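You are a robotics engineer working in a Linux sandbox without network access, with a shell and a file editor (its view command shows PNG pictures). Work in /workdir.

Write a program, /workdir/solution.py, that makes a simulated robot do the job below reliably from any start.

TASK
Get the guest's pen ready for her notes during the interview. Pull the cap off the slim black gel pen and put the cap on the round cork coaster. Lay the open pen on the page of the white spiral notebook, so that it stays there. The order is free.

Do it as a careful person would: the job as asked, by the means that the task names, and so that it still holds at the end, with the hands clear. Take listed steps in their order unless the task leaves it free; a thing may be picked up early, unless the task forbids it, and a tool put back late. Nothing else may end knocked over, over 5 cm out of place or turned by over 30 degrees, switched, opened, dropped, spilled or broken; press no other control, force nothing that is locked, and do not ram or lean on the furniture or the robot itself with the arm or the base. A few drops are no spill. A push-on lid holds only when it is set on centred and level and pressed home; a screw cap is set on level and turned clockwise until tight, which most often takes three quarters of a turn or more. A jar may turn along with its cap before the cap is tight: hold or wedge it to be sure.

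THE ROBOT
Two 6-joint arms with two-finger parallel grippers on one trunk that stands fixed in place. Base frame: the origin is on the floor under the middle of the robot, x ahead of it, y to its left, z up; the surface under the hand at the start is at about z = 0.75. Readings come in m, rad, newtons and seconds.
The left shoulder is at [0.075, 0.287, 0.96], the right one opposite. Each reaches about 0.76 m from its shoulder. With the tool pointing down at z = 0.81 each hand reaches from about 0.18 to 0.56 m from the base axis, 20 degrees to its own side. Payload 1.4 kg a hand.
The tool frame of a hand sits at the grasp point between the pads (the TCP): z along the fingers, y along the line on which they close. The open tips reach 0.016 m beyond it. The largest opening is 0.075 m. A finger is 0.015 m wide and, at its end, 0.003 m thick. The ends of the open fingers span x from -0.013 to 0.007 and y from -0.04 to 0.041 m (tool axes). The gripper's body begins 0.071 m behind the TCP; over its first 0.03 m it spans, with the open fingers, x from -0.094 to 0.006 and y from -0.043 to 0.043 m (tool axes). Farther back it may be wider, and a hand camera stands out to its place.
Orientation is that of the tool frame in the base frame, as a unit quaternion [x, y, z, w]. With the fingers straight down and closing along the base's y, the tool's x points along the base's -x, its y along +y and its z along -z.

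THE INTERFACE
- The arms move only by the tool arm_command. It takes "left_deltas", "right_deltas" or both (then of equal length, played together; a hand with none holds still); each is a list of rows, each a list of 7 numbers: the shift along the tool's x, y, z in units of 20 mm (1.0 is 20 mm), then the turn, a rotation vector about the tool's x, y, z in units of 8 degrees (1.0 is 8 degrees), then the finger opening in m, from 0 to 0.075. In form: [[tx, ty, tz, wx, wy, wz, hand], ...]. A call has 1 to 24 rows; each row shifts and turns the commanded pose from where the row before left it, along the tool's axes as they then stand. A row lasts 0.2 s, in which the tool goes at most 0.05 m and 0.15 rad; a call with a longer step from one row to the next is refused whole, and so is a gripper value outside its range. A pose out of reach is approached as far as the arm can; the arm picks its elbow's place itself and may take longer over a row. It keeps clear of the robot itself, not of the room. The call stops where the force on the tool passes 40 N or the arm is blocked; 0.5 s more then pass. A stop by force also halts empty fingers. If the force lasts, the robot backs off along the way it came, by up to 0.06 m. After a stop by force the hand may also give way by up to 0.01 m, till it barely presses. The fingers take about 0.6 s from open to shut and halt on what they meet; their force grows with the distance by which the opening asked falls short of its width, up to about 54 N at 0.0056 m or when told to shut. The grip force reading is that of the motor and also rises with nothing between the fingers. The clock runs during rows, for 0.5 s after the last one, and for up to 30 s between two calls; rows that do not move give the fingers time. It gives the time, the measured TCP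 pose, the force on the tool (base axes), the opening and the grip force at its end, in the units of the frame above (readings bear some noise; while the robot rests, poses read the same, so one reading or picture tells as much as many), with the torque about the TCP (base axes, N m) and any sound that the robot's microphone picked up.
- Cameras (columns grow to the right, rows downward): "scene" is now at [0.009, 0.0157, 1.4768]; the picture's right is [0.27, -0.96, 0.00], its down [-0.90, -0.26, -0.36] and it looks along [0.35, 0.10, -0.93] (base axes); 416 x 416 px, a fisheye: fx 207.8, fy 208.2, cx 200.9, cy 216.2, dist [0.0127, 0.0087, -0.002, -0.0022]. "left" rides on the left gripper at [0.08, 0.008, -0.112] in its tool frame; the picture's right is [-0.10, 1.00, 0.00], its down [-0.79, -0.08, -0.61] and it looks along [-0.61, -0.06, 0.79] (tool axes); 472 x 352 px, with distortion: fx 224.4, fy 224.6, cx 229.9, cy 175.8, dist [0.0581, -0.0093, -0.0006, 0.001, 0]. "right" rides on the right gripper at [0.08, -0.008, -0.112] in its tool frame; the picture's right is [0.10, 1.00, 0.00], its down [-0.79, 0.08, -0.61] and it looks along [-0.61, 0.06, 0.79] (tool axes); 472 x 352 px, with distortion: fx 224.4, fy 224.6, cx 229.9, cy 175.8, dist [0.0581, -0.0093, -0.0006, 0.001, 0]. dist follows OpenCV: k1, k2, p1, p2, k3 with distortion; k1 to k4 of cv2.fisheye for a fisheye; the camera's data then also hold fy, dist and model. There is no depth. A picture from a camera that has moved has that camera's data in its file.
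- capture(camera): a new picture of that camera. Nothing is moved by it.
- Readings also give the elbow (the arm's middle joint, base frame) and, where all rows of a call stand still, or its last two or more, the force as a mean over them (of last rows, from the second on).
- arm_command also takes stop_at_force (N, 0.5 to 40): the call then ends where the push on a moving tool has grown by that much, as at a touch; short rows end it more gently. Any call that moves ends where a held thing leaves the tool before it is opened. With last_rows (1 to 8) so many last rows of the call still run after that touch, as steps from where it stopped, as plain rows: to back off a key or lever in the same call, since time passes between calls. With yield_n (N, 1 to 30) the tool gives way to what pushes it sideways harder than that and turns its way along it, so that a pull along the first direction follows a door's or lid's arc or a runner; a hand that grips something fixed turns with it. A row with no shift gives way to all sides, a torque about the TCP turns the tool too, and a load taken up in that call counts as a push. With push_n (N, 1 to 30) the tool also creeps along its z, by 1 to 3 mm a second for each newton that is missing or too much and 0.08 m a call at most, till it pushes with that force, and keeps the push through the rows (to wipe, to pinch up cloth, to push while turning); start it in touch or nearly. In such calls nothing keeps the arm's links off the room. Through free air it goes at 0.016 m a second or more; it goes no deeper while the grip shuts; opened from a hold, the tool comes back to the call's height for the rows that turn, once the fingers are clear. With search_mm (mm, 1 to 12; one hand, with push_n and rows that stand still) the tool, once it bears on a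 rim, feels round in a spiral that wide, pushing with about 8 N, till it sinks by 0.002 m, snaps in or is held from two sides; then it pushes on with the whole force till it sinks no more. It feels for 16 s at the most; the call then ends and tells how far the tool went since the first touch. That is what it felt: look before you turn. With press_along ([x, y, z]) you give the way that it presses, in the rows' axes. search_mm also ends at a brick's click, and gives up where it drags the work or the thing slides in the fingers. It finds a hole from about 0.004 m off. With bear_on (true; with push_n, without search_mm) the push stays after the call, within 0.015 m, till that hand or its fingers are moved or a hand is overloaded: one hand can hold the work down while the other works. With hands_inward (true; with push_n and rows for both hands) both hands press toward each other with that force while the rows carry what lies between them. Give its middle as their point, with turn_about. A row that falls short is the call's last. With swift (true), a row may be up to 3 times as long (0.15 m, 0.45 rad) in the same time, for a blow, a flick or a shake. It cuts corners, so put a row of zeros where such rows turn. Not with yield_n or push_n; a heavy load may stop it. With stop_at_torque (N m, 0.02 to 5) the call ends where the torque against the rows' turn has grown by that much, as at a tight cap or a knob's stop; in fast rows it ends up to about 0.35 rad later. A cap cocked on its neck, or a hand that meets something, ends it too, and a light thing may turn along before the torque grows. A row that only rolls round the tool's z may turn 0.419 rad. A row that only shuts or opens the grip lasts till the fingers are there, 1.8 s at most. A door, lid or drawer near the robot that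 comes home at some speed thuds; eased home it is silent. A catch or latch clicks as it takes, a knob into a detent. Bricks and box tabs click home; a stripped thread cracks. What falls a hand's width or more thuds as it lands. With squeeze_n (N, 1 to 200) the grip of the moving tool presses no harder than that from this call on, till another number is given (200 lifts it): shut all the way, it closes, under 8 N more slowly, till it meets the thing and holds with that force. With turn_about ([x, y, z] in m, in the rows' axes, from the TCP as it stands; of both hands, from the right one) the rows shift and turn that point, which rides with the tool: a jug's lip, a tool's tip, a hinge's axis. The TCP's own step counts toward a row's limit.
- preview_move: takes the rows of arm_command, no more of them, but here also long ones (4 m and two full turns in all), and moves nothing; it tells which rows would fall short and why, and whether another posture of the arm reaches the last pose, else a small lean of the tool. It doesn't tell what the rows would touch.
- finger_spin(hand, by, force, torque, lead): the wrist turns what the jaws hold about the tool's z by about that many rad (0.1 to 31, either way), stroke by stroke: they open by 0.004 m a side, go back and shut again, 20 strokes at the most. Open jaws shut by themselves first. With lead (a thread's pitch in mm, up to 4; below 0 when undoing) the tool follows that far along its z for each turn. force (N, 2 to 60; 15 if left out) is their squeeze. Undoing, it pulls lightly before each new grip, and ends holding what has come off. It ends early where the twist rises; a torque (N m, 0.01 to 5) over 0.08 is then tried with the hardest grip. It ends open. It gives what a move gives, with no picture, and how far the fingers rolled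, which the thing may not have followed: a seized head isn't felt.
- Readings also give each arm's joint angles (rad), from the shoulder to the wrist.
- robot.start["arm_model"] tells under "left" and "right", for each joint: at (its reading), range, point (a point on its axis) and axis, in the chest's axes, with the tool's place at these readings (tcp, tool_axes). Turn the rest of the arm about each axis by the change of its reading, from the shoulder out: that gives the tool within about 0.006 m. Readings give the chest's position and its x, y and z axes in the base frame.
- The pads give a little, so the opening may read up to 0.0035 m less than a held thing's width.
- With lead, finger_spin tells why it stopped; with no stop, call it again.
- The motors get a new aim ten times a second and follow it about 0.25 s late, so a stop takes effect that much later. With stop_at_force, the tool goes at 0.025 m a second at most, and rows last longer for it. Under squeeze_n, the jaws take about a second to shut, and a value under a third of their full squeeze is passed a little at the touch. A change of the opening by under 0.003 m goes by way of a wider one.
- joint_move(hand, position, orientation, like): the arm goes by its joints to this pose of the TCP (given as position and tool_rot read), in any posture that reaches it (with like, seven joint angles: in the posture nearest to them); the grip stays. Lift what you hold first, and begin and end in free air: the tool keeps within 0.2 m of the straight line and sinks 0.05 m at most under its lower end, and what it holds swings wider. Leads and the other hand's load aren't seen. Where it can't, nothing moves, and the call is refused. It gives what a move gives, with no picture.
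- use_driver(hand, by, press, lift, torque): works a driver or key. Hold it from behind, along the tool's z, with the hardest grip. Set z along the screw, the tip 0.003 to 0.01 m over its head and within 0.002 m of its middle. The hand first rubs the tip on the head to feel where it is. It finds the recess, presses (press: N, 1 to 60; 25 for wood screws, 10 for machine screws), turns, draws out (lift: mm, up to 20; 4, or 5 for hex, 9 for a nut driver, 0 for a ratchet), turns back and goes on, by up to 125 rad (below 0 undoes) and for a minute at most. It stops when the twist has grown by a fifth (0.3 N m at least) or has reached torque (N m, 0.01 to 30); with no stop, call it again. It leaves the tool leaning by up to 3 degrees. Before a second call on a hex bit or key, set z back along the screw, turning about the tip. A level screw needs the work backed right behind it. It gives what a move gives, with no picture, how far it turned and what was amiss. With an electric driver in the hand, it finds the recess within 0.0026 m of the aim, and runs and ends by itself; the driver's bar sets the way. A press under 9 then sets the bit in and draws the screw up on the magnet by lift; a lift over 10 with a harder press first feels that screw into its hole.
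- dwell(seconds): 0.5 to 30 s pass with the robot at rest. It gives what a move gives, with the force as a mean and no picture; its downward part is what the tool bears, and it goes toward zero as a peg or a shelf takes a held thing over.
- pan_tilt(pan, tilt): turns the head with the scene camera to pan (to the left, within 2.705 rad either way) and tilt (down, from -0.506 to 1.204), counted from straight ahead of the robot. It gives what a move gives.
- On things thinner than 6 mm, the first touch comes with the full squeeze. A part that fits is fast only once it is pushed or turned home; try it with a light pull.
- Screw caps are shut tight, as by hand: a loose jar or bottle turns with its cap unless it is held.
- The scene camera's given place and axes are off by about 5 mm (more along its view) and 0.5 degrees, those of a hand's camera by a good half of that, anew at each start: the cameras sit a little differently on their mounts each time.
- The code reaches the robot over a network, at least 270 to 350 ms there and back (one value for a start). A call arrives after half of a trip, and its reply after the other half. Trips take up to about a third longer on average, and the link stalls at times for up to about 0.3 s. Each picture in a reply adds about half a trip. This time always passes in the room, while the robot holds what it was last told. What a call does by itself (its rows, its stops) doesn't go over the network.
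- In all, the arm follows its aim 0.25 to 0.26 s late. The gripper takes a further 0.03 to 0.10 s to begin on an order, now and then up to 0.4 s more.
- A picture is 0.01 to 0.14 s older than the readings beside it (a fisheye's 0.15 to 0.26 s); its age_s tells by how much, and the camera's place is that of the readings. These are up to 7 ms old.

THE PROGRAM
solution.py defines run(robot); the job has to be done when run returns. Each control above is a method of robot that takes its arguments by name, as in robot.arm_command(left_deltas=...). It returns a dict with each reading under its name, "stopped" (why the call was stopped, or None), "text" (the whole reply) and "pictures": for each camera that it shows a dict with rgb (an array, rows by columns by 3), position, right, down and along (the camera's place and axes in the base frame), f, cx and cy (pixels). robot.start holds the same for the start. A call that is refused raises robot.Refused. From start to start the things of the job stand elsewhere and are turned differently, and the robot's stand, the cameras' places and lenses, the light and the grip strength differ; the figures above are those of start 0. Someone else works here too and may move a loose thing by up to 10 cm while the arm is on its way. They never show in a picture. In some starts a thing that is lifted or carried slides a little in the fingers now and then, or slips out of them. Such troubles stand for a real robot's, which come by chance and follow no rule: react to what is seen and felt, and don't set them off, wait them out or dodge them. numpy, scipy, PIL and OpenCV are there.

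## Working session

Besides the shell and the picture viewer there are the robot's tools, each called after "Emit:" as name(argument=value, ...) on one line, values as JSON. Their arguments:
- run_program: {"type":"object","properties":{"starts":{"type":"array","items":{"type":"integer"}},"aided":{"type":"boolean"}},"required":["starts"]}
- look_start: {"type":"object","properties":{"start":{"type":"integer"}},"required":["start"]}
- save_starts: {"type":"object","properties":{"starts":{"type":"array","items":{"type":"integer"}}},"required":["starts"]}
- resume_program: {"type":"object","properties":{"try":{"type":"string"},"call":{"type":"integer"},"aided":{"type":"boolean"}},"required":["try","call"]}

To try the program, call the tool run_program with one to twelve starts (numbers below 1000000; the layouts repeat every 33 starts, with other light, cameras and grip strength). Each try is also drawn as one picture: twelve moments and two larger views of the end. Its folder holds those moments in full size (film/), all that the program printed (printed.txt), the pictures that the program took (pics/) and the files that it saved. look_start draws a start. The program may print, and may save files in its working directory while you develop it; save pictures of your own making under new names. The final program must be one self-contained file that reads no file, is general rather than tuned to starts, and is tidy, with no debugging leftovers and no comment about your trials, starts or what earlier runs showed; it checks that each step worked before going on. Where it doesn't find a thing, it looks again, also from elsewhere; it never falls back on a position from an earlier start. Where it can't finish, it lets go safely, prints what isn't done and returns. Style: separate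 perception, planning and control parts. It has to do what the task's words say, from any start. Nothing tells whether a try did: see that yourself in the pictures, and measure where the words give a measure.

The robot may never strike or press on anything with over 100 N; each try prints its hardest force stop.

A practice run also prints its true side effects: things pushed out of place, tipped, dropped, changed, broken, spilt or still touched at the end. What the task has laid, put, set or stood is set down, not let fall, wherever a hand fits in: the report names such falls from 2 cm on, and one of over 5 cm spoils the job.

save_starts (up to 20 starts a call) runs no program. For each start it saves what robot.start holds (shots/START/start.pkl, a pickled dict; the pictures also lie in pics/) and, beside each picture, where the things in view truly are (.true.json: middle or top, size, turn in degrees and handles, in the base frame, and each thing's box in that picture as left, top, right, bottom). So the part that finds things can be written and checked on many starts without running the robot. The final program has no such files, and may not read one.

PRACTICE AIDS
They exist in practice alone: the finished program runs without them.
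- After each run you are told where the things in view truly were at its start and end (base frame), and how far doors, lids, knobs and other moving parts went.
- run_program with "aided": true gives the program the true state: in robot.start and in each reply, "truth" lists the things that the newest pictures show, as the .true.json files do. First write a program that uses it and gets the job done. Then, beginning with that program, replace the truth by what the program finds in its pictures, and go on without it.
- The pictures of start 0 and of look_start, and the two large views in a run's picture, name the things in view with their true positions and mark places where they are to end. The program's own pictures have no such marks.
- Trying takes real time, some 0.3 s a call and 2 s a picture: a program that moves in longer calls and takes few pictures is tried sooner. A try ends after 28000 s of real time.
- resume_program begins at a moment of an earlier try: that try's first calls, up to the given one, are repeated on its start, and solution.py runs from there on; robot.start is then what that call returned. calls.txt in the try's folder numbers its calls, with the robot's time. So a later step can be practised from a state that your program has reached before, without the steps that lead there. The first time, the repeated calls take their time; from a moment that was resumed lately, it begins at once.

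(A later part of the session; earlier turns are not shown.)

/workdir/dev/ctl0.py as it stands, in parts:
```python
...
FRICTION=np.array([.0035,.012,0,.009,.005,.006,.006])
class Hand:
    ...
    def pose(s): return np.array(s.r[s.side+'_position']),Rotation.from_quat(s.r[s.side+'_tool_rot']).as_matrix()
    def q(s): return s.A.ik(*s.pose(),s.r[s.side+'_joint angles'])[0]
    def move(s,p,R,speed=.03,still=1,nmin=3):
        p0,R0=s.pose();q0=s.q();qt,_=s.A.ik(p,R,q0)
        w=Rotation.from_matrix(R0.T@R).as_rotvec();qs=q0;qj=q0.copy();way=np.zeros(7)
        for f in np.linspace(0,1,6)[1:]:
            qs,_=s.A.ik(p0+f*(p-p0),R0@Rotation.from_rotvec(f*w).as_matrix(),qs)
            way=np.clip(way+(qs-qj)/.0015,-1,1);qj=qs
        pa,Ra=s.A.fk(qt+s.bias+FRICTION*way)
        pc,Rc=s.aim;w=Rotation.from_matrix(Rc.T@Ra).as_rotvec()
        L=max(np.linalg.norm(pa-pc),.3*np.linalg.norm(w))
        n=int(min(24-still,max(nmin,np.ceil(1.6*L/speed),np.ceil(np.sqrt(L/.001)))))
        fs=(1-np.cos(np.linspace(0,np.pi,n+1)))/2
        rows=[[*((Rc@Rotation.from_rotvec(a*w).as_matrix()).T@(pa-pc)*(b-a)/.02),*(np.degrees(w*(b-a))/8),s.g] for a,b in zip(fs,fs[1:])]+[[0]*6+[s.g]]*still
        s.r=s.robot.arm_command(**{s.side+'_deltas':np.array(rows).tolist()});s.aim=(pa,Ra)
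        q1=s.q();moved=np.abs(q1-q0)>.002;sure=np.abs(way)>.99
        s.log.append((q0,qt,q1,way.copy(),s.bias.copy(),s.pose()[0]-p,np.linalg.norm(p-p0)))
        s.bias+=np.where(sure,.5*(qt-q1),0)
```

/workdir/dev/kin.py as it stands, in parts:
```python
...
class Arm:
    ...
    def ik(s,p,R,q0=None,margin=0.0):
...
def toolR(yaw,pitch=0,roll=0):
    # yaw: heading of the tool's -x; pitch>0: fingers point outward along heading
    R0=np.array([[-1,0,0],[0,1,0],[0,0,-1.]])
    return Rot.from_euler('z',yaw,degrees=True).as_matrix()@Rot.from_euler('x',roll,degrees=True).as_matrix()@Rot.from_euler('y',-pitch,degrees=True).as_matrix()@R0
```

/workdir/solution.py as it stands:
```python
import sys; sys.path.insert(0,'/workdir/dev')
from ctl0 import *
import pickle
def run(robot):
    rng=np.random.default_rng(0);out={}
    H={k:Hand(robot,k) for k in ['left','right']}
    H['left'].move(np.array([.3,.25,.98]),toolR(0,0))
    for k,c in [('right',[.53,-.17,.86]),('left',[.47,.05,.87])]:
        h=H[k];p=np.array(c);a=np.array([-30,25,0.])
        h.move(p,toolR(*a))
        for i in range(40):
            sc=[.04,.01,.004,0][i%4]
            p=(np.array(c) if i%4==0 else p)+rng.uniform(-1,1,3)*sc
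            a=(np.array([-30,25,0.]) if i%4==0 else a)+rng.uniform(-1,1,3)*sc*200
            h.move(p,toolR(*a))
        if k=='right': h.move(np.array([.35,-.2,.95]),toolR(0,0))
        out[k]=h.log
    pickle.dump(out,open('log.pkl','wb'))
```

```bash
cd /workdir/dev; cat > fr2.py <<'E'
from ctl0 import *
import pickle,glob,sys
np.set_printoptions(precision=1,suppress=True,linewidth=200)
for f in sorted(glob.glob(f'/workdir/runs/{sys.argv[1]}_*/log.pkl')):
    for k,L in pickle.load(open(f,'rb')).items():
        L=L[1:41] if k=='right' else L[2:42]
        E=np.array([l[5] for l in L]).reshape(-1,4,3)*1000
        print(k,'rms by step',np.sqrt((E**2).mean(0)).round(1).tolist())
        W=np.array([l[3] for l in L]);lag=np.array([l[1]+l[4]+FRICTION*l[3]-l[2] for l in L])*1000;mv=np.array([l[2]-l[0] for l in L])*1000
        print('   ',*['%d: %5.1f+-%3.1f %5.1f+-%3.1f |'%(j,lag[mv[:,j]<-3,j].mean(),lag[mv[:,j]<-3,j].std(),lag[mv[:,j]>3,j].mean(),lag[mv[:,j]>3,j].std()) for j in [0,1,3,4,5,6]])
for l in L[:16]: print(((l[1]-l[0])*1000)[[1,3,4]],((l[2]-l[0])*1000)[[1,3,4]],((l[1]+l[4]+FRICTION*l[3]-l[2])*1000)[[1,3,4]],l[5]*1000)
E
python3 fr2.py 006
```

```text
right rms by step [[1.0, 0.6, 2.3], [1.6, 0.9, 1.6], [1.9, 1.0, 2.1], [1.3, 0.6, 2.2]]
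    0:  -3.4+-1.6   3.3+-1.7 | 1: -12.8+-2.6  11.8+-2.7 | 3:  -9.6+-5.0   2.9+-8.0 | 4:  -3.7+-7.4   4.7+-4.8 | 5:  -7.1+-2.9   7.9+-2.7 | 6:  -4.9+-3.2   5.0+-2.7 |
left rms by step [[1.4, 0.9, 2.9], [1.4, 0.8, 2.5], [1.8, 0.9, 2.8], [1.1, 0.9, 1.5]]
    0:  -3.2+-1.9   3.5+-1.7 | 1: -15.6+-4.3  12.4+-3.2 | 3: -11.0+-5.8   4.1+-4.1 | 4:  -4.2+-5.6   7.2+-4.6 | 5:  -4.9+-3.7   3.6+-3.8 | 6:  -2.9+-2.2   7.4+-2.3 |
right rms by step [[1.1, 1.3, 1.3], [1.5, 1.1, 2.1], [2.3, 1.4, 2.8], [2.1, 1.2, 2.7]]
    0:  -1.6+-2.3   4.4+-1.5 | 1: -17.2+-4.2   7.3+-4.2 | 3:  -0.8+-6.4  10.7+-5.4 | 4:  -4.9+-4.8   1.1+-4.9 | 5:  -3.3+-2.6   7.2+-2.7 | 6:  -1.8+-3.1   6.2+-1.7 |
left rms by step [[1.2, 1.1, 1.6], [1.3, 0.9, 1.7], [1.3, 0.8, 1.9], [0.9, 0.6, 1.3]]
    0:  -4.2+-1.4   3.1+-1.6 | 1: -17.0+-2.2  11.2+-2.8 | 3:  -9.0+-4.5   8.5+-5.2 | 4:  -8.0+-6.3   5.0+-4.5 | 5:  -7.5+-3.1   6.2+-3.0 | 6:  -5.8+-1.7   4.1+-1.9 |
[-240.6  296.6 -145.1] [-231.5  286.3 -133.2] [-17.1  14.  -16.8] [-1.2 -1.9 -1.5]
[  3.7  25.7 -31.6] [  8.5  25.2 -38.6] [ 6.6  9.3 -3.8] [ 1.1 -1.  -1.3]
[-3.4  2.4 -6.7] [ 0.3 -1.1 -3.4] [-18.7  12.6 -10.6] [ 0.  -0.2 -0.7]
[-3.5  3.3 -3.1] [-5.7  5.8 -9.1] [-14.6   8.3  -2.9] [0.9 0.1 0.6]
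[ 244.2 -353.8  243.7] [ 241.7 -357.   244.4] [10.7 -5.2  3.3] [ 0.4 -1.2  2.1]
[-11.2  58.1 -67.4] [ -8.4  60.5 -64.7] [-17.3   8.7  -9. ] [-1.5  0.8 -2.2]
[  1.1 -24.9  13.6] [ -0.9 -20.1   9.5] [  6.6 -12.9   6.5] [-0.5 -0.2 -0.3]
[ 1.9 -4.8  4. ] [-0.   0.3 -0.8] [ 10.  -15.6   9.2] [-0.1  0.3 -0.3]
[ 108.4 -152.    42.3] [ 102.4 -147.7   40.3] [ 15.1 -17.3   8.8] [-0.1  0.4  1.7]
[ -7.7  53.4 -56.1] [ -1.6  52.6 -50.3] [-18.1   3.6  -7.9] [-1.4  1.1 -3.1]
[  5.4  -3.5 -14.9] [  0.5   2.  -27.6] [ 13.9 -20.4   7.6] [ 1.3 -1.3  1.5]
[ 4.8 -5.2 12.3] [  5.1 -12.1  16. ] [ 11.1 -10.7   7.6] [ 1.2 -0.3  1.7]
[-79.9  46.7 -10.8] [-74.5  44.9  -7.1] [-18.1   5.6  -2.3] [-0.1  1.4 -2.4]
[-60.1  95.8 -66.4] [-57.4  90.2 -53.6] [-18.2  10.4 -13.4] [-1.6  0.3 -0.5]
[ 10.9  -6.8 -10.5] [  4.2  -3.4 -11.4] [ 13.9 -13.8  -6.1] [-0.3 -0.   2.1]
[ 6.7 -3.3  0.8] [ 1.9 -1.4 -0.4] [ 15.4 -14.1   2.5] [-0.  -0.2  1.7]
```

```bash
cd /workdir; sed -i 's/np.where(sure,.5\*(qt-q1),0)/np.where(sure,.25*np.clip(qt-q1,-.01,.01),0)*learn/; s/still=1,nmin=3):/still=1,nmin=3,learn=1):/' dev/ctl0.py; cat > dev/aided1.py <<'E'
import sys; sys.path.insert(0,'/workdir/dev')
from ctl0 import *
import pickle
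np.set_printoptions(precision=3,suppress=True,linewidth=200)
class Rec:
    def __init__(s,robot):
        s.robot=robot;s.start=s.r=robot.start;s.log=[];s.T={};s.tag='';s.Refused=robot.Refused;s.upd(s.start);s.n=0
    def upd(s,r):
        for t in r.get('truth') or []: s.T[t['name']]=t
    def __getattr__(s,name):
        def f(**kw):
            r=getattr(s.robot,name)(**kw);s.upd(r);s.n+=1
            if name=='capture': s.log.append(dict(cam=kw['camera'],pic=r['pictures'][kw['camera']],truth=r.get('truth'),T=dict(s.T),r=s.r,tag=s.tag,n=s.n))
            elif 'time' in r: s.r=r;s.log.append(dict(r=r,tag=s.tag,T=dict(s.T),n=s.n))
            return r
        return f
def run(robot):
    x=Rec(robot)
    try: job(x)
    finally: pickle.dump(x.log,open('log.pkl','wb'))
def job(x):
    H={k:Hand(x,k) for k in ['left','right']};L,Rt=H['left'],H['right']
    C=lambda n:np.array(x.T[n]['centre'])
    def go(h,p,R,g=None,tag='',**kw):
        x.tag=tag;h.r=x.r
        if g is not None:h.g=g
        h.move(np.array(p,float),R,**kw)
        if x.r['stopped']: print(tag,x.r['stopped']);h.aim=h.pose()
    def grip(h,g,tag):
        x.tag=tag;h.g=g;h.r=x.arm_command(**{h.side+'_deltas':[[0]*6+[g]]*3})
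    def cap_(*cs):
        for c in cs:x.capture(camera=c)
    def touch(h,p,R):
        z=h.pose()[0][2]
        for i in range(12):
            z-=.004;go(h,[p[0],p[1],z],R,tag='touch',learn=0)
            if h.pose()[0][2]-z>.0055:break
        go(h,h.pose()[0],R,tag='touched',learn=0)
    def lost(h):
        if x.r[h.side+'_finger_gap']<.005:
            print('LOST',h.side,x.tag);x.tag='lost';cap_('scene','right','left');return True
    x.pan_tilt(pan=-.2,tilt=1.0)
    p,R=Rt.pose();go(Rt,[p[0],p[1],1.03],toolR(0,10),tag='park')
    go(Rt,[.26,-.5,1.03],toolR(-20,10),tag='park')
    go(L,[.33,.33,.97],toolR(0,10),tag='park');cap_('scene')
    G=np.array([0,0,.009])
    def penpose():
        cap=C('pen cap');d=cap-C('gel pen');d/=np.linalg.norm(d);return cap,d,np.degrees(np.arctan2(d[1],d[0]))
    cap,d,psi=penpose()
    go(Rt,[.4,-.25,1.02],toolR(psi,15),tag='via')
    def pit(h,p,yaw,lo=15): return next((a for a in range(lo,42,2) if h.A.ik(p,toolR(yaw,a),margin=.12)[1]<1e-3),42)
    p=cap-.09*d+[0,0,.13];go(Rt,p,toolR(psi,pit(Rt,p,psi,5)),tag='survey');cap_('right')
    cap,d,psi=penpose();pr=pit(Rt,cap+[0,0,.03],psi);R=toolR(psi,pr)
    go(Rt,cap-R@G+[0,0,.05]-.03*d,R,.04,tag='high');cap_('right')
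    cap,d,psi=penpose();pr=pit(Rt,cap+[0,0,.03],psi);R=toolR(psi,pr)
    go(Rt,cap-R@G+[0,0,.018],R,.032,tag='low');cap_('right')
    touch(Rt,cap-R@G,R);cap_('right')
    grip(Rt,0,'shut');print('pitch',pr,'gap',x.r['right_finger_gap'])
    go(Rt,cap-R@G+[0,0,.03],R,tag='lift');cap_('right')
    if lost(Rt):return
    M=np.array([.53,-.10,.792]);psi=-15;R=toolR(psi,pr,45)
    go(Rt,M-R@G,R,tag='meet');cap_('right')
    if lost(Rt):return
    cap,d,_=penpose()
    RL=toolR(psi,27,-45);g=cap-.075*d-RL@G
    go(L,g-.08*RL[:,2]+[0,0,.02],RL,.036,tag='pre');cap_('left')
    go(L,g-.028*RL[:,2],RL,tag='pre2');cap_('left')
    go(L,g,RL,tag='at');cap_('left','right')
    grip(L,0,'shutL');cap_('left')
    go(Rt,Rt.pose()[0]+.05*d,R,tag='pull',learn=0);print([l for l in x.r['text'].split('\n') if 'heard' in l],x.r['left_finger_gap'],x.r['right_finger_gap']);cap_('right','left')
    if lost(Rt) or lost(L):return
    co=C('coaster');h=np.degrees(np.arctan2(co[1]+.3,co[0]-.06));R=toolR(h,pit(Rt,co+[0,0,.04],h,pr))
    go(Rt,co-R@G+[-.02,0,.04],R,tag='toco');cap_('right','scene')
    if lost(Rt) or lost(L):return
    co=C('coaster')
    go(Rt,co-R@G+[0,0,.018],R,tag='colow')
    touch(Rt,co-R@G,R);go(Rt,Rt.pose()[0]+[0,0,.0015],R,tag='ease',learn=0)
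    grip(Rt,.028,'openR')
    go(Rt,co-R@G+[-.03,0,.07],R,tag='upR');cap_('right')
    go(Rt,[.36,-.25,.95],toolR(0,10),.075,tag='away');cap_('right','scene')
    if lost(L):return
    nb=C('spiral notebook')+[-.03,.02,0];R=toolR(-25,pit(L,nb+[0,0,.04],-25,27))
    go(L,nb-R@G+[0,0,.04],R,tag='tonb');cap_('left','scene')
    if lost(L):return
    nb=C('spiral notebook')+[-.03,.02,0]
    go(L,nb-R@G+[0,0,.018],R,tag='nblow')
    touch(L,nb-R@G,R);go(L,L.pose()[0]+[0,0,.001],R,tag='ease',learn=0)
    grip(L,.025,'openL')
    go(L,nb-R@G+[-.03,0,.07],R,tag='upL');cap_('left')
    go(L,[.33,.33,.97],toolR(0,10),.075,tag='end');cap_('scene')
E
cp dev/aided1.py solution.py
```

```text
(no output)
```

Emit:
run_program(starts=[1,2,3,4,6,10,11,14,21,26,28,29], aided=true)

```text
start 1: the program ran to its end; ended at 71 s after 40 calls; force stops 0; side effects: pen/cap is still touched; picture: runs/007_start1/film.png
truly, at the start (base frame, m): gel pen middle [0.47, -0.089, 0.755], turned -120.0 degrees; coaster middle [0.613, -0.278, 0.753], turned 98.0 degrees; spiral notebook middle [0.601, 0.077, 0.761], turned 45.0 degrees; lid middle [0.24, -0.38, 0.96], turned 19.0 degrees; water bottle middle [0.24, -0.38, 0.856], turned 19.0 degrees; pen cap middle [0.532, -0.126, 0.756], turned -120.0 degrees; tall glass middle [0.31, -0.48, 0.825], turned 0.0 degrees; sponge middle [0.55, -0.44, 0.766]
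truly, at the end (base frame, m): gel pen middle [0.507, -0.091, 0.789], turned -102.0 degrees; coaster middle [0.613, -0.278, 0.753], turned 98.0 degrees; spiral notebook middle [0.601, 0.077, 0.761], turned 45.0 degrees; pen cap middle [0.577, -0.109, 0.791], turned -102.0 degrees; marker pen cap middle [0.643, -0.385, 0.759], turned 85.0 degrees; marker pen middle [0.69, -0.39, 0.758], turned 85.0 degrees; sponge middle [0.55, -0.44, 0.766]; highlighter cap middle [0.634, -0.454, 0.759], turned 98.0 degrees; highlighter middle [0.681, -0.448, 0.758], turned 98.0 degrees; guest boom arm middle [0.884, -0.19, 0.948], turned to -0.0 degrees (shut 0.0, open 45.0); guest boom forearm middle [0.831, 0.101, 0.947], turned to -0.0 degrees (shut 0.0, open 45.0); water bottle middle [0.24, -0.38, 0.856], turned 19.0 degrees; sticky notes middle [0.815, -0.42, 0.755], turned 6.0 degrees; square pot middle [0.993, -0.126, 0.815], turned -13.0 degrees; guest microphone lead middle [0.871, 0.187, 0.892]; tall glass middle [0.31, -0.48, 0.825], turned 0.0 degrees
truly, parts that move: guest pop screen turns from 0 (shut) to 150 (open) degrees: -0 at the start, -0 to -0 on the way, -0 at the end; dial turns from 0 (shut) to 355 (open) degrees: 0 at the start, 0 to 0 on the way, 0 at the end; guest boom forearm turns from 0 (shut) to 45 (open) degrees: -0 at the start, -0 to -0 on the way, -0 at the end; guest boom arm turns from 0 (shut) to 45 (open) degrees: -0 at the start, -0 to -0 on the way, -0 at the end
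pitch 15 gap 0.0131
[] 0.0 0.0131
LOST left pull

start 2: the program ran to its end; ended at 131 s after 68 calls; force stops 0; side effects: none; picture: runs/007_start2/film.png
truly, at the start (base frame, m): gel pen middle [0.52, -0.189, 0.755], turned -120.0 degrees; coaster middle [0.659, -0.335, 0.753], turned 16.0 degrees; spiral notebook middle [0.651, -0.023, 0.761], turned 45.0 degrees; lid middle [0.29, -0.48, 0.96], turned 20.0 degrees; water bottle middle [0.29, -0.48, 0.856], turned 20.0 degrees; pen cap middle [0.582, -0.226, 0.756], turned -120.0 degrees; tall glass middle [0.36, -0.58, 0.825], turned 0.0 degrees
truly, at the end (base frame, m): gel pen middle [0.627, -0.011, 0.768], turned -116.0 degrees; coaster middle [0.659, -0.336, 0.753], turned 16.0 degrees; spiral notebook middle [0.651, -0.023, 0.761], turned 45.0 degrees; lid middle [0.29, -0.48, 0.96], turned 20.0 degrees; water bottle middle [0.29, -0.48, 0.856], turned 20.0 degrees; tall glass middle [0.36, -0.58, 0.825], turned 0.0 degrees; pen cap middle [0.66, -0.327, 0.763], turned 96.0 degrees; sponge middle [0.6, -0.54, 0.766]
truly, parts that move: dial turns from 0 (shut) to 355 (open) degrees: 0 at the start, 0 to 0 on the way, 0 at the end; guest boom forearm turns from 0 (shut) to 45 (open) degrees: -0 at the start, -0 to -0 on the way, -0 at the end; guest boom arm turns from 0 (shut) to 45 (open) degrees: -0 at the start, -0 to -0 on the way, -0 at the end; guest shock mount turns from 0 (shut) to 20 (open) degrees: -0 at the start, -0 to -0 on the way, -0 at the end; guest microphone clamp slides from -2 (shut) to 3 (open) mm: -0 at the start, -0 to -0 on the way, -0 at the end; guest boom swivel turns from 0 (shut) to 40 (open) degrees: -0 at the start, -0 to -0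 on the way, -0 at the end; guest pop screen turns from 0 (shut) to 150 (open) degrees: -0 at the start, -0 to -0 on the way, -0 at the end
pitch 15 gap 0.0131
['heard: pop'] 0.0101 0.0131

start 3: the program ran to its end; ended at 120 s after 65 calls; force stops 0; side effects: none; picture: runs/007_start3/film.png
truly, at the start (base frame, m): gel pen middle [0.52, -0.139, 0.755], turned -120.0 degrees; coaster middle [0.472, -0.3, 0.753], turned 140.0 degrees; spiral notebook middle [0.651, 0.027, 0.761], turned 45.0 degrees; water bottle middle [0.29, -0.43, 0.856], turned 20.0 degrees; pen cap middle [0.582, -0.176, 0.756], turned -120.0 degrees; sponge middle [0.6, -0.49, 0.766]
truly, at the end (base frame, m): gel pen middle [0.622, 0.053, 0.768], turned -116.0 degrees; coaster middle [0.473, -0.3, 0.753], turned 140.0 degrees; spiral notebook middle [0.651, 0.027, 0.761], turned 45.0 degrees; lid middle [0.29, -0.43, 0.96], turned 20.0 degrees; water bottle middle [0.29, -0.43, 0.856], turned 20.0 degrees; pen cap middle [0.475, -0.304, 0.761], turned -89.0 degrees; tall glass middle [0.36, -0.53, 0.825], turned 0.0 degrees; sponge middle [0.6, -0.49, 0.766]; marker pen cap middle [0.693, -0.435, 0.759], turned 85.0 degrees; dial middle [0.52, -0.62, 0.798], turned to 0.0 degrees (shut 0.0, open 355.0); kitchen timer middle [0.52, -0.62, 0.767], turned 10.0 degrees; guest pop screen middle [0.766, 0.281, 1.06], turned to -0.0 degrees (shut 0.0, open 150.0)
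truly, parts that move: guest pop screen turns from 0 (shut) to 150 (open) degrees: -0 at the start, -0 to -0 on the way, -0 at the end; dial turns from 0 (shut) to 355 (open) degrees: 0 at the start, 0 to 0 on the way, 0 at the end; guest boom forearm turns from 0 (shut) to 45 (open) degrees: -0 at the start, -0 to -0 on the way, -0 at the end; guest boom arm turns from 0 (shut) to 45 (open) degrees: -0 at the start, -0 to -0 on the way, -0 at the end; guest shock mount turns from 0 (shut) to 20 (open) degrees: -0 at the start, -0 to -0 on the way, -0 at the end
pitch 15 gap 0.0126
['heard: pop'] 0.0095 0.0126

start 4: the program ran to its end; ended at 124 s after 68 calls; force stops 0; side effects: none; picture: runs/007_start4/film.png
truly, at the start (base frame, m): gel pen middle [0.47, -0.089, 0.755], turned -120.0 degrees; coaster middle [0.501, -0.251, 0.753], turned -107.0 degrees; spiral notebook middle [0.601, 0.077, 0.761], turned 45.0 degrees; lid middle [0.24, -0.38, 0.96], turned 19.0 degrees; water bottle middle [0.24, -0.38, 0.856], turned 19.0 degrees; tall glass middle [0.31, -0.48, 0.825], turned 0.0 degrees; mug middle [0.32, -0.64, 0.797], turned -160.0 degrees; dial middle [0.47, -0.57, 0.798], turned to 0.0 degrees (shut 0.0, open 355.0); kitchen timer middle [0.47, -0.57, 0.767], turned 10.0 degrees; pen cap middle [0.532, -0.126, 0.756], turned -120.0 degrees; sponge middle [0.55, -0.44, 0.766]; guest pop screen middle [0.716, 0.331, 1.06], turned to -0.0 degrees (shut 0.0, open 150.0); highlighter cap middle [0.634, -0.454, 0.759], turned 98.0 degrees; guest microphone middle [0.786, 0.294, 0.982], turned -28.0 degrees
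truly, at the end (base frame, m): gel pen middle [0.575, 0.093, 0.768], turned 66.0 degrees; coaster middle [0.504, -0.251, 0.753], turned -107.0 degrees; spiral notebook middle [0.601, 0.077, 0.761], turned 45.0 degrees; lid middle [0.24, -0.38, 0.96], turned 19.0 degrees; water bottle middle [0.24, -0.38, 0.856], turned 19.0 degrees; pen cap middle [0.508, -0.249, 0.761], turned -83.0 degrees; tall glass middle [0.31, -0.48, 0.825], turned 0.0 degrees; sponge middle [0.55, -0.44, 0.766]; marker pen cap middle [0.643, -0.385, 0.759], turned 85.0 degrees; dial middle [0.47, -0.57, 0.798], turned to 0.0 degrees (shut 0.0, open 355.0); kitchen timer middle [0.47, -0.57, 0.767], turned 10.0 degrees; highlighter cap middle [0.634, -0.454, 0.759], turned 98.0 degrees; guest pop screen middle [0.716, 0.331, 1.06], turned to -0.0 degrees (shut 0.0, open 150.0); marker pen middle [0.69, -0.39, 0.758], turned 85.0 degrees; mug middle [0.32, -0.64, 0.797], turned -160.0 degrees; highlighter middle [0.681, -0.448, 0.758], turned 98.0 degrees
truly, parts that move: dial turns from 0 (shut) to 355 (open) degrees: 0 at the start, 0 to 0 on the way, 0 at the end; guest pop screen turns from 0 (shut) to 150 (open) degrees: -0 at the start, -0 to -0 on the way, -0 at the end; guest boom forearm turns from 0 (shut) to 45 (open) degrees: -0 at the start, -0 to -0 on the way, -0 at the end; guest boom arm turns from 0 (shut) to 45 (open) degrees: -0 at the start, -0 to -0 on the way, -0 at the end; guest shock mount turns from 0 (shut) to 20 (open) degrees: -0 at the start, -0 to -0 on the way, -0 at the end; guest microphone clamp slides from -2 (shut) to 3 (open) mm: -0 at the start, -0 to -0 on the way, -0 at the end
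pitch 15 gap 0.013
['heard: pop'] 0.0099 0.013

start 6: the program ran to its end; ended at 124 s after 67 calls; force stops 0; side effects: none; picture: runs/007_start6/film.png
truly, at the start (base frame, m): gel pen middle [0.47, -0.089, 0.755], turned -120.0 degrees; coaster middle [0.4, -0.237, 0.753], turned -156.0 degrees; spiral notebook middle [0.601, 0.077, 0.761], turned 45.0 degrees; pen cap middle [0.532, -0.126, 0.756], turned -120.0 degrees; water bottle middle [0.24, -0.38, 0.856], turned 19.0 degrees; sponge middle [0.55, -0.44, 0.766]; guest pop screen middle [0.716, 0.331, 1.06], turned to -0.0 degrees (shut 0.0, open 150.0); highlighter cap middle [0.634, -0.454, 0.759], turned 98.0 degrees; guest microphone middle [0.786, 0.294, 0.982], turned -28.0 degrees; marker pen middle [0.69, -0.39, 0.758], turned 85.0 degrees
truly, at the end (base frame, m): gel pen middle [0.575, 0.097, 0.768], turned -116.0 degrees; coaster middle [0.4, -0.237, 0.753], turned -156.0 degrees; spiral notebook middle [0.601, 0.077, 0.761], turned 45.0 degrees; lid middle [0.24, -0.38, 0.96], turned 19.0 degrees; pen cap middle [0.401, -0.237, 0.762], turned -79.0 degrees; water bottle middle [0.24, -0.38, 0.856], turned 19.0 degrees; tall glass middle [0.31, -0.48, 0.825], turned 0.0 degrees; sponge middle [0.55, -0.44, 0.766]; marker pen cap middle [0.643, -0.385, 0.759], turned 85.0 degrees; dial middle [0.47, -0.57, 0.798], turned to 0.0 degrees (shut 0.0, open 355.0); kitchen timer middle [0.47, -0.57, 0.767], turned 10.0 degrees; highlighter cap middle [0.634, -0.454, 0.759], turned 98.0 degrees; guest pop screen middle [0.716, 0.331, 1.06], turned to -0.0 degrees (shut 0.0, open 150.0); marker pen middle [0.69, -0.39, 0.758], turned 85.0 degrees; mug middle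 [0.32, -0.64, 0.797], turned -160.0 degrees; highlighter middle [0.681, -0.448, 0.758], turned 98.0 degrees
truly, parts that move: guest pop screen turns from 0 (shut) to 150 (open) degrees: -0 at the start, -0 to -0 on the way, -0 at the end; dial turns from 0 (shut) to 355 (open) degrees: 0 at the start, 0 to 0 on the way, 0 at the end; guest boom forearm turns from 0 (shut) to 45 (open) degrees: -0 at the start, -0 to -0 on the way, -0 at the end; guest boom arm turns from 0 (shut) to 45 (open) degrees: -0 at the start, -0 to -0 on the way, -0 at the end; guest shock mount turns from 0 (shut) to 20 (open) degrees: -0 at the start, -0 to -0 on the way, -0 at the end; guest microphone clamp slides from -2 (shut) to 3 (open) mm: -0 at the start, -0 to -0 on the way, -0 at the end
pitch 15 gap 0.0129
['heard: pop'] 0.0096 0.0129

start 10: the program ran to its end; ended at 42 s after 21 calls; force stops 0; side effects: none; picture: runs/007_start10/film.png
truly, at the start (base frame, m): gel pen middle [0.52, -0.089, 0.755], turned -120.0 degrees; coaster middle [0.513, -0.317, 0.753], turned 2.0 degrees; spiral notebook middle [0.651, 0.077, 0.761], turned 45.0 degrees; water bottle middle [0.29, -0.38, 0.856], turned 20.0 degrees; pen cap middle [0.582, -0.126, 0.756], turned -120.0 degrees; sponge middle [0.6, -0.44, 0.766]; marker pen cap middle [0.693, -0.385, 0.759], turned 85.0 degrees
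truly, at the end (base frame, m): gel pen middle [0.52, -0.089, 0.755], turned -120.0 degrees; coaster middle [0.513, -0.317, 0.753], turned 2.0 degrees; spiral notebook middle [0.651, 0.077, 0.761], turned 45.0 degrees; pen cap middle [0.582, -0.126, 0.756], turned -120.0 degrees; marker pen cap middle [0.693, -0.385, 0.759], turned 85.0 degrees; marker pen middle [0.74, -0.39, 0.758], turned 85.0 degrees; sponge middle [0.6, -0.44, 0.766]; highlighter cap middle [0.684, -0.454, 0.759], turned 98.0 degrees; highlighter middle [0.731, -0.448, 0.758], turned 98.0 degrees; guest boom arm middle [0.934, -0.19, 0.948], turned to -0.0 degrees (shut 0.0, open 45.0); guest boom forearm middle [0.881, 0.101, 0.947], turned to -0.0 degrees (shut 0.0, open 45.0); water bottle middle [0.29, -0.38, 0.856], turned 20.0 degrees; sticky notes middle [0.865, -0.42, 0.755], turned 6.0 degrees; lid middle [0.29, -0.38, 0.96], turned 20.0 degrees; tall glass middle [0.36, -0.48, 0.825], turned 0.0 degrees; guest pop screen middle [0.766, 0.331, 1.06], turned to -0.0 degrees (shut 0.0, open 150.0)
truly, parts that move: guest pop screen turns from 0 (shut) to 150 (open) degrees: -0 at the start, -0 to -0 on the way, -0 at the end; dial turns from 0 (shut) to 355 (open) degrees: 0 at the start, 0 to 0 on the way, 0 at the end; guest boom forearm turns from 0 (shut) to 45 (open) degrees: -0 at the start, -0 to -0 on the way, -0 at the end; guest boom arm turns from 0 (shut) to 45 (open) degrees: -0 at the start, -0 to -0 on the way, -0 at the end
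pitch 17 gap 0.0
LOST right lift

start 11: the program ran to its end; ended at 128 s after 68 calls; force stops 0; side effects: none; picture: runs/007_start11/film.png
truly, at the start (base frame, m): gel pen middle [0.47, -0.189, 0.755], turned -120.0 degrees; coaster middle [0.391, -0.341, 0.753], turned 158.0 degrees; spiral notebook middle [0.601, -0.023, 0.761], turned 45.0 degrees; pen cap middle [0.532, -0.226, 0.756], turned -120.0 degrees; water bottle middle [0.24, -0.48, 0.856], turned 20.0 degrees; sponge middle [0.55, -0.54, 0.766]; marker pen cap middle [0.643, -0.485, 0.759], turned 85.0 degrees; highlighter cap middle [0.634, -0.554, 0.759], turned 98.0 degrees; marker pen middle [0.69, -0.49, 0.758], turned 85.0 degrees
truly, at the end (base frame, m): gel pen middle [0.574, -0.004, 0.768], turned -118.0 degrees; coaster middle [0.392, -0.341, 0.753], turned 158.0 degrees; spiral notebook middle [0.601, -0.023, 0.761], turned 45.0 degrees; pen cap middle [0.396, -0.34, 0.762], turned -98.0 degrees; lid middle [0.24, -0.48, 0.96], turned 20.0 degrees; water bottle middle [0.24, -0.48, 0.856], turned 20.0 degrees; tall glass middle [0.31, -0.58, 0.825], turned 0.0 degrees; sponge middle [0.55, -0.54, 0.766]; guest pop screen middle [0.716, 0.231, 1.06], turned to -0.0 degrees (shut 0.0, open 150.0); marker pen cap middle [0.643, -0.485, 0.759], turned 85.0 degrees
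truly, parts that move: guest pop screen turns from 0 (shut) to 150 (open) degrees: -0 at the start, -0 to -0 on the way, -0 at the end; dial turns from 0 (shut) to 355 (open) degrees: 0 at the start, 0 to 0 on the way, 0 at the end; guest boom forearm turns from 0 (shut) to 45 (open) degrees: -0 at the start, -0 to -0 on the way, -0 at the end; guest boom arm turns from 0 (shut) to 45 (open) degrees: -0 at the start, -0 to -0 on the way, -0 at the end; guest shock mount turns from 0 (shut) to 20 (open) degrees: -0 at the start, -0 to -0 on the way, -0 at the end; guest microphone clamp slides from -2 (shut) to 3 (open) mm: -0 at the start, -0 to -0 on the way, -0 at the end
pitch 15 gap 0.0131
['heard: pop'] 0.0099 0.0131

start 14: the program ran to its end; ended at 122 s after 65 calls; force stops 1, the hardest at 40 N; side effects: none; picture: runs/007_start14/film.png
truly, at the start (base frame, m): gel pen middle [0.52, -0.189, 0.755], turned -120.0 degrees; coaster middle [0.685, -0.308, 0.753], turned -135.0 degrees; spiral notebook middle [0.651, -0.023, 0.761], turned 45.0 degrees; pen cap middle [0.582, -0.226, 0.756], turned -120.0 degrees; water bottle middle [0.29, -0.48, 0.856], turned 20.0 degrees
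truly, at the end (base frame, m): gel pen middle [0.624, -0.005, 0.768], turned -116.0 degrees; coaster middle [0.688, -0.308, 0.753], turned -135.0 degrees; spiral notebook middle [0.651, -0.023, 0.761], turned 45.0 degrees; water bottle middle [0.29, -0.48, 0.856], turned 20.0 degrees; tall glass middle [0.36, -0.58, 0.825], turned 0.0 degrees; pen cap middle [0.67, -0.307, 0.762], turned -89.0 degrees; sponge middle [0.6, -0.54, 0.766]
truly, parts that move: dial turns from 0 (shut) to 355 (open) degrees: 0 at the start, 0 to 0 on the way, 0 at the end; guest boom forearm turns from 0 (shut) to 45 (open) degrees: -0 at the start, -0 to -0 on the way, -0 at the end; guest boom arm turns from 0 (shut) to 45 (open) degrees: -0 at the start, -0 to -0 on the way, -0 at the end; guest shock mount turns from 0 (shut) to 20 (open) degrees: -0 at the start, -0 to -0 on the way, -0 at the end; guest microphone clamp slides from -2 (shut) to 3 (open) mm: -0 at the start, -0 to -0 on the way, -0 at the end; guest boom swivel turns from 0 (shut) to 40 (open) degrees: -0 at the start, -0 to -0 on the way, -0 at the end; guest pop screen turns from 0 (shut) to 150 (open) degrees: -0 at the start, -0 to -0 on the way, -0 at the end
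pitch 15 gap 0.0129
['heard: pop'] 0.0096 0.0129

start 21: the program ran to its end; ended at 52 s after 28 calls; force stops 0; side effects: none; picture: runs/007_start21/film.png
truly, at the start (base frame, m): gel pen middle [0.57, -0.189, 0.755], turned -120.0 degrees; coaster middle [0.678, -0.39, 0.753], turned 7.0 degrees; spiral notebook middle [0.701, -0.023, 0.761], turned 45.0 degrees; water bottle middle [0.34, -0.48, 0.856], turned 20.0 degrees; pen cap middle [0.632, -0.226, 0.756], turned -120.0 degrees
truly, at the end (base frame, m): gel pen middle [0.574, -0.186, 0.755], turned -123.0 degrees; coaster middle [0.678, -0.39, 0.753], turned 7.0 degrees; spiral notebook middle [0.701, -0.023, 0.761], turned 45.0 degrees; pen cap middle [0.634, -0.226, 0.756], turned -123.0 degrees; marker pen cap middle [0.743, -0.485, 0.759], turned 85.0 degrees; sponge middle [0.65, -0.54, 0.766]; marker pen middle [0.79, -0.49, 0.758], turned 85.0 degrees; highlighter cap middle [0.734, -0.554, 0.759], turned 98.0 degrees; highlighter middle [0.781, -0.548, 0.758], turned 98.0 degrees; water bottle middle [0.34, -0.48, 0.856], turned 20.0 degrees; guest boom arm middle [0.984, -0.29, 0.948], turned to -0.0 degrees (shut 0.0, open 45.0); guest boom forearm middle [0.931, 0.001, 0.947], turned to -0.0 degrees (shut 0.0, open 45.0); sticky notes middle [0.915, -0.52, 0.755], turned 6.0 degrees; tall glass middle [0.41, -0.58, 0.825], turned 0.0 degrees; lid middle [0.34, -0.48, 0.96], turned 20.0 degrees; dial middle [0.57, -0.67, 0.798], turned to 0.0 degrees (shut 0.0, open 355.0)
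truly, parts that move: dial turns from 0 (shut) to 355 (open) degrees: 0 at the start, 0 to 0 on the way, 0 at the end; guest boom forearm turns from 0 (shut) to 45 (open) degrees: -0 at the start, -0 to -0 on the way, -0 at the end; guest boom arm turns from 0 (shut) to 45 (open) degrees: -0 at the start, -0 to -0 on the way, -0 at the end
pitch 25 gap 0.0128
LOST right lift

start 26: the program ran to its end; ended at 41 s after 22 calls; force stops 0; side effects: none; picture: runs/007_start26/film.png
truly, at the start (base frame, m): gel pen middle [0.52, -0.089, 0.755], turned -120.0 degrees; coaster middle [0.689, -0.241, 0.753], turned 20.0 degrees; spiral notebook middle [0.651, 0.077, 0.761], turned 45.0 degrees; lid middle [0.29, -0.38, 0.96], turned 20.0 degrees; water bottle middle [0.29, -0.38, 0.856], turned 20.0 degrees; pen cap middle [0.582, -0.126, 0.756], turned -120.0 degrees; tall glass middle [0.36, -0.48, 0.825], turned 0.0 degrees; sponge middle [0.6, -0.44, 0.766]; marker pen cap middle [0.693, -0.385, 0.759], turned 85.0 degrees; dial middle [0.52, -0.57, 0.798], turned to 0.0 degrees (shut 0.0, open 355.0)
truly, at the end (base frame, m): gel pen middle [0.52, -0.089, 0.755], turned -120.0 degrees; coaster middle [0.689, -0.241, 0.753], turned 20.0 degrees; spiral notebook middle [0.651, 0.077, 0.761], turned 45.0 degrees; pen cap middle [0.582, -0.126, 0.756], turned -120.0 degrees; marker pen cap middle [0.693, -0.385, 0.759], turned 85.0 degrees; marker pen middle [0.74, -0.39, 0.758], turned 85.0 degrees; sponge middle [0.6, -0.44, 0.766]; highlighter cap middle [0.684, -0.454, 0.759], turned 98.0 degrees; highlighter middle [0.731, -0.448, 0.758], turned 98.0 degrees; guest boom arm middle [0.934, -0.19, 0.948], turned to -0.0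 degrees (shut 0.0, open 45.0); water bottle middle [0.29, -0.38, 0.856], turned 20.0 degrees; guest boom forearm middle [0.881, 0.101, 0.947], turned to -0.0 degrees (shut 0.0, open 45.0); sticky notes middle [0.865, -0.42, 0.755], turned 6.0 degrees; tall glass middle [0.36, -0.48, 0.825], turned 0.0 degrees; lid middle [0.29, -0.38, 0.96], turned 20.0 degrees; guest pop screen middle [0.766, 0.331, 1.06], turned to -0.0 degrees (shut 0.0, open 150.0)
truly, parts that move: dial turns from 0 (shut) to 355 (open) degrees: 0 at the start, 0 to 0 on the way, 0 at the end; guest pop screen turns from 0 (shut) to 150 (open) degrees: -0 at the start, -0 to -0 on the way, -0 at the end; guest boom forearm turns from 0 (shut) to 45 (open) degrees: -0 at the start, -0 to -0 on the way, -0 at the end; guest boom arm turns from 0 (shut) to 45 (open) degrees: -0 at the start, -0 to -0 on the way, -0 at the end
pitch 17 gap 0.0
LOST right lift

start 28: the program ran to its end; ended at 125 s after 67 calls; force stops 0; side effects: none; picture: runs/007_start28/film.png
truly, at the start (base frame, m): gel pen middle [0.47, -0.189, 0.755], turned -120.0 degrees; coaster middle [0.577, -0.383, 0.753], turned -12.0 degrees; spiral notebook middle [0.601, -0.023, 0.761], turned 45.0 degrees; lid middle [0.24, -0.48, 0.96], turned 20.0 degrees; tall glass middle [0.31, -0.58, 0.825], turned 0.0 degrees; water bottle middle [0.24, -0.48, 0.856], turned 20.0 degrees; mug middle [0.32, -0.74, 0.797], turned -160.0 degrees; dial middle [0.47, -0.67, 0.798], turned to 0.0 degrees (shut 0.0, open 355.0); kitchen timer middle [0.47, -0.67, 0.767], turned 10.0 degrees; sponge middle [0.55, -0.54, 0.766]; highlighter cap middle [0.634, -0.554, 0.759], turned 98.0 degrees; marker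 pen cap middle [0.643, -0.485, 0.759], turned 85.0 degrees; pen cap middle [0.532, -0.226, 0.756], turned -120.0 degrees
truly, at the end (base frame, m): gel pen middle [0.572, 0.002, 0.768], turned -117.0 degrees; coaster middle [0.577, -0.383, 0.753], turned -12.0 degrees; spiral notebook middle [0.601, -0.023, 0.761], turned 45.0 degrees; water bottle middle [0.24, -0.48, 0.856], turned 20.0 degrees; pen cap middle [0.579, -0.381, 0.762], turned -102.0 degrees; tall glass middle [0.31, -0.58, 0.825], turned 0.0 degrees; sponge middle [0.55, -0.54, 0.766]; guest pop screen middle [0.716, 0.231, 1.06], turned to -0.0 degrees (shut 0.0, open 150.0); marker pen cap middle [0.643, -0.485, 0.759], turned 85.0 degrees
truly, parts that move: dial turns from 0 (shut) to 355 (open) degrees: 0 at the start, 0 to 0 on the way, 0 at the end; guest pop screen turns from 0 (shut) to 150 (open) degrees: -0 at the start, -0 to -0 on the way, -0 at the end; guest boom forearm turns from 0 (shut) to 45 (open) degrees: -0 at the start, -0 to -0 on the way, -0 at the end; guest boom arm turns from 0 (shut) to 45 (open) degrees: -0 at the start, -0 to -0 on the way, -0 at the end; guest shock mount turns from 0 (shut) to 20 (open) degrees: -0 at the start, -0 to -0 on the way, -0 at the end; guest microphone clamp slides from -2 (shut) to 3 (open) mm: -0 at the start, -0 to -0 on the way, -0 at the end; guest boom swivel turns from 0 (shut) to 40 (open) degrees: -0 at the start, -0 to -0 on the way, -0 at the end
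pitch 15 gap 0.0127
['heard: pop'] 0.0094 0.0127

start 29: the program ran to its end; ended at 80 s after 43 calls; force stops 0; side effects: pen/cap is still touched; picture: runs/007_start29/film.png
truly, at the start (base frame, m): gel pen middle [0.57, -0.089, 0.755], turned -120.0 degrees; coaster middle [0.685, -0.212, 0.753], turned -81.0 degrees; spiral notebook middle [0.701, 0.077, 0.761], turned 45.0 degrees; water bottle middle [0.34, -0.38, 0.856], turned 20.0 degrees; pen cap middle [0.632, -0.126, 0.756], turned -120.0 degrees; sponge middle [0.65, -0.44, 0.766]
truly, at the end (base frame, m): gel pen middle [0.505, -0.093, 0.797], turned -93.0 degrees; coaster middle [0.773, -0.185, 0.753], turned -77.0 degrees; spiral notebook middle [0.701, 0.077, 0.761], turned 45.0 degrees; pen cap middle [0.576, -0.108, 0.803], turned -93.0 degrees; marker pen cap middle [0.743, -0.385, 0.759], turned 85.0 degrees; water bottle middle [0.34, -0.38, 0.856], turned 20.0 degrees; sponge middle [0.65, -0.44, 0.766]; marker pen middle [0.79, -0.39, 0.758], turned 85.0 degrees; highlighter cap middle [0.734, -0.454, 0.759], turned 98.0 degrees; tall glass middle [0.41, -0.48, 0.825], turned 0.0 degrees; highlighter middle [0.781, -0.448, 0.758], turned 98.0 degrees; guest boom forearm middle [0.931, 0.101, 0.947], turned to -0.0 degrees (shut 0.0, open 45.0)
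truly, parts that move: dial turns from 0 (shut) to 355 (open) degrees: 0 at the start, 0 to 0 on the way, 0 at the end; guest boom forearm turns from 0 (shut) to 45 (open) degrees: -0 at the start, -0 to -0 on the way, -0 at the end; guest boom arm turns from 0 (shut) to 45 (open) degrees: -0 at the start, -0 to -0 on the way, -0 at the end
pitch 35 gap 0.013
[] 0.0 0.013
LOST left pull
```

```bash
cd /workdir/dev; cat > tr.py <<'E'
import sys
from lib import *
np.set_printoptions(precision=1,suppress=True,linewidth=200)
L=pickle.load(open(glob.glob('/workdir/runs/'+sys.argv[1])[0]+'/log.pkl','rb'));k=sys.argv[2];a,b=map(int,sys.argv[3:5])
for e in L:
    if 'pic' in e or not a<=e['n']<=b: continue
    r=e['r'];T=e['T'];n='pen cap' if k=='right' else 'gel pen'
    R=Rot.from_quat(r[k+'_tool_rot']).as_matrix()
    print(e['n'],e['tag'],r[k+'_position'],r[k+'_finger_gap'],r[k+'_wrist_force'],'|',*((T[n]['centre'],T[n]['yaw'],T[n]['tilt'],1000*R.T@(np.array(T[n]['centre'])-r[k+'_position'])) if n in T else ()),r['stopped'] or '',[l for l in r['text'].split('\n') if not l.startswith(('left_','right_','chest','head','time','stopped')) and 'allow a turn' not in l] or '')
E
python3 tr.py 007_start1 left 29 34; echo; python3 tr.py 007_start10 right 11 17; echo; python3 tr.py 007_start21 right 11 25; echo;  python3 tr.py 007_start29 left 32 38; python3 tr.py 007_start14 right 0 99 | grep -i -B1 -A1 'stop\|heard'; python3 - <<'E'
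from lib import *
for f in sorted(glob.glob('/workdir/runs/007*/log.pkl')):
    L=pickle.load(open(f,'rb'))
    for a,b in zip(L,L[1:]):
        for n in a['T']:
            if n not in('gel pen','pen cap') and np.linalg.norm(np.array(a['T'][n]['centre'])-b['T'][n]['centre'])>.01: print(f,n,b['tag'],b['r']['time'],a['T'][n]['centre'],b['T'][n]['centre'],a['r']['right_position'],b['r']['right_position'])
E
```

```text
30 at [0.4533, -0.0689, 0.7996] 0.0358 [-4.2, 5.0, 4.0] | [0.462, -0.089, 0.783] -101.0 87 [-1.3 -0.3 27.4]  
33 shutL [0.4549, -0.0717, 0.8016] 0.0 [-2.7, 2.6, 2.7] | [0.46, -0.086, 0.787] -104.0 89 [ 1.1  1.7 21. ]  

11 low [0.58, -0.1237, 0.7843] 0.032 [3.2, 1.1, 0.9] | [0.582, -0.126, 0.756] -120.0 90 [ 5.5 -0.9 27.9]  
13 touch [0.5811, -0.1232, 0.7873] 0.032 [-11.1, -4.3, -0.7] | [0.582, -0.126, 0.756] -120.0 90 [ 7.3 -2.4 30.5]  
14 touched [0.5782, -0.1234, 0.7829] 0.032 [3.0, 0.0, -0.6] | [0.582, -0.126, 0.756] -120.0 90 [ 3.3 -0.1 27.1]  
16 shut [0.5778, -0.1238, 0.7823] 0.0 [0.4, 0.3, -0.5] | [0.582, -0.126, 0.756] -120.0 90 [ 3.   0.5 26.6]  
17 lift [0.5848, -0.122, 0.8073] 0.0 [-2.9, -0.6, 2.5] | [0.582, -0.126, 0.756] -120.0 90 [16.2 -6.2 48.5]  

11 low [0.6321, -0.2246, 0.7883] 0.0319 [0.0, 0.1, 1.6] | [0.632, -0.226, 0.756] -120.0 90 [13.3 -1.6 29.4]  
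13 touch [0.6269, -0.2237, 0.782] 0.0319 [1.3, 0.1, -0.3] | [0.632, -0.226, 0.756] -120.0 90 [ 5.8  0.9 25.9]  
14 touch [0.6283, -0.2249, 0.7796] 0.0319 [0.6, 0.4, -1.0] | [0.632, -0.226, 0.756] -120.0 90 [ 6.6  1.  23. ]  
15 touch [0.6326, -0.2227, 0.7801] 0.0319 [0.0, 0.3, 1.0] | [0.632, -0.226, 0.756] -120.0 90 [ 9.4 -3.4 22.2]  
16 touch [0.6256, -0.2249, 0.7668] 0.0319 [-2.9, -0.9, 0.7] | [0.632, -0.226, 0.756] -120.0 90 [-1.   2.4 12.3]  
17 touch [0.6304, -0.2232, 0.7671] 0.0319 [0.0, -0.7, -0.1] | [0.632, -0.226, 0.756] -120.0 90 [ 2.2 -1.6 11.2]  
18 touch [0.6296, -0.2239, 0.765] 0.0319 [4.8, 1.4, 2.6] | [0.632, -0.226, 0.756] -120.0 90 [ 1.  -0.6  9.5]  
19 touch [0.6301, -0.2239, 0.7648] 0.0319 [-3.6, -1.4, 2.2] | [0.632, -0.226, 0.756] -120.0 90 [ 1.3 -0.9  9.1]  
20 touch [0.6295, -0.2243, 0.7644] 0.0321 [4.0, 1.6, 4.8] | [0.632, -0.226, 0.756] -120.0 90 [ 0.9 -0.2  8.9]  
21 touched [0.6298, -0.2246, 0.7649] 0.0319 [-7.1, -2.2, 1.5] | [0.632, -0.226, 0.756] -120.0 90 [ 1.4 -0.1  9.2]  
23 shut [0.6305, -0.2242, 0.7657] 0.0128 [-6.6, -1.2, 1.1] | [0.632, -0.226, 0.757] -120.0 89 [ 1.7 -0.8  8.8]  
24 lift [0.6301, -0.2232, 0.7928] 0.0 [3.6, 1.0, -1.0] | [0.634, -0.226, 0.756] -123.0 90 [11.4 -0.4 35.3]  

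33 at [0.4523, -0.0752, 0.8073] 0.036 [-4.9, 5.1, 3.8] | [0.463, -0.097, 0.79] -91.0 82 [-2.9 -0.3 29.7]  
36 shutL [0.4529, -0.0768, 0.8026] 0.0 [-3.5, 1.8, 1.6] | [0.459, -0.09, 0.794] -95.0 85 [-1.9 -1.7 16.7]  
38 pull [0.4529, -0.0769, 0.8026] 0.0 [-2.6, 2.4, 1.7] | [0.505, -0.093, 0.797] -93.0 85 [-46.    2.6  29.7]  
32 shutL [0.526, -0.1055, 0.7979] 0.0129 [3.7, -0.4, -1.3] | [0.529, -0.102, 0.782] -108.0 91 [ 1.8 -8.3 14.2]  
34 pull [0.5745, -0.1191, 0.8018] 0.0129 [-6.6, -1.1, 1.3] | [0.577, -0.112, 0.787] -107.0 91 [ 3.5 -5.5 15.3]  ['heard: pop']
37 toco [0.662, -0.308, 0.8043] 0.0129 [-8.1, 1.1, 0.5] | [0.663, -0.306, 0.786] -96.0 72 [ 9.3  2.  15.8]  
--
44 ease [0.6885, -0.3073, 0.7965] 0.0129 [-9.2, -0.5, 1.4] | [0.679, -0.307, 0.777] -96.0 72 [18.8  0.2 10.9]  
45 openR [0.6753, -0.3072, 0.7722] 0.0281 [12.6, 0.8, -2.4] | [0.67, -0.307, 0.762] -89.0 90 [9.7 0.2 6.1] stopped in row 3 (right hand): the force on the tool passed its limit at 40 N (the readings are from after the stop); the commanded pose is now the measured one ['stops so far: 1, the hardest at 40 N']
46 upR [0.6483, -0.3079, 0.8295] 0.0281 [12.2, -0.3, 0.4] | [0.67, -0.307, 0.762] -89.0 90 [17.4  1.1 68.7]  ['stops so far: 1, the hardest at 40 N']
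48 away [0.3579, -0.2478, 0.954] 0.0746 [4.7, 1.0, 0.9] | [0.67, -0.307, 0.762] -89.0 90 [-279.9  -59.2  236.5]  ['stops so far: 1, the hardest at 40 N']
51 tonb [0.3577, -0.2477, 0.9539] 0.0746 [3.3, -0.4, -0.3] | [0.67, -0.307, 0.762] -89.0 90 [-280.1  -59.3  236.5]  ['stops so far: 1, the hardest at 40 N']
54 nblow [0.3576, -0.2477, 0.9539] 0.0746 [3.4, 0.3, 0.6] | [0.67, -0.307, 0.762] -89.0 90 [-280.2  -59.3  236.5]  ['stops so far: 1, the hardest at 40 N']
55 touch [0.3575, -0.2477, 0.9539] 0.0746 [2.4, 0.7, 0.7] | [0.67, -0.307, 0.762] -89.0 90 [-280.3  -59.3  236.5]  ['stops so far: 1, the hardest at 40 N']
56 touch [0.3575, -0.2477, 0.9539] 0.0746 [2.9, -0.9, 1.1] | [0.67, -0.307, 0.762] -89.0 90 [-280.3  -59.3  236.5]  ['stops so far: 1, the hardest at 40 N']
57 touch [0.3574, -0.2476, 0.9539] 0.0746 [3.5, 0.9, 0.4] | [0.67, -0.307, 0.762] -89.0 90 [-280.4  -59.4  236.5]  ['stops so far: 1, the hardest at 40 N']
58 touch [0.3574, -0.2476, 0.9539] 0.0746 [2.6, -0.3, 1.0] | [0.67, -0.307, 0.762] -89.0 90 [-280.4  -59.4  236.5]  ['stops so far: 1, the hardest at 40 N']
59 touched [0.3571, -0.2476, 0.9537] 0.0746 [4.1, -0.1, 0.1] | [0.67, -0.307, 0.762] -89.0 90 [-280.7  -59.4  236.4]  ['stops so far: 1, the hardest at 40 N']
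60 ease [0.3571, -0.2476, 0.9537] 0.0746 [3.6, 0.4, 0.6] | [0.67, -0.307, 0.762] -89.0 90 [-280.7  -59.4  236.4]  ['stops so far: 1, the hardest at 40 N']
61 openL [0.357, -0.2476, 0.9537] 0.0746 [3.0, -0.1, 0.2] | [0.67, -0.307, 0.762] -89.0 90 [-280.7  -60.   236.4]  ['stops so far: 1, the hardest at 40 N']
62 upL [0.3569, -0.2476, 0.9537] 0.0746 [3.2, 0.4, 1.5] | [0.67, -0.307, 0.762] -89.0 90 [-280.8  -60.   236.4]  ['stops so far: 1, the hardest at 40 N']
64 end [0.3568, -0.2475, 0.9537] 0.0746 [2.8, 0.0, 0.5] | [0.67, -0.307, 0.762] -89.0 90 [-280.9  -60.1  236.4]  ['stops so far: 1, the hardest at 40 N']
/workdir/runs/007_start29/log.pkl coaster touch 40.4 [0.685, -0.212, 0.753] [0.773, -0.185, 0.753] [0.6279, -0.1238, 0.7745] [0.6297, -0.1205, 0.7721]
```

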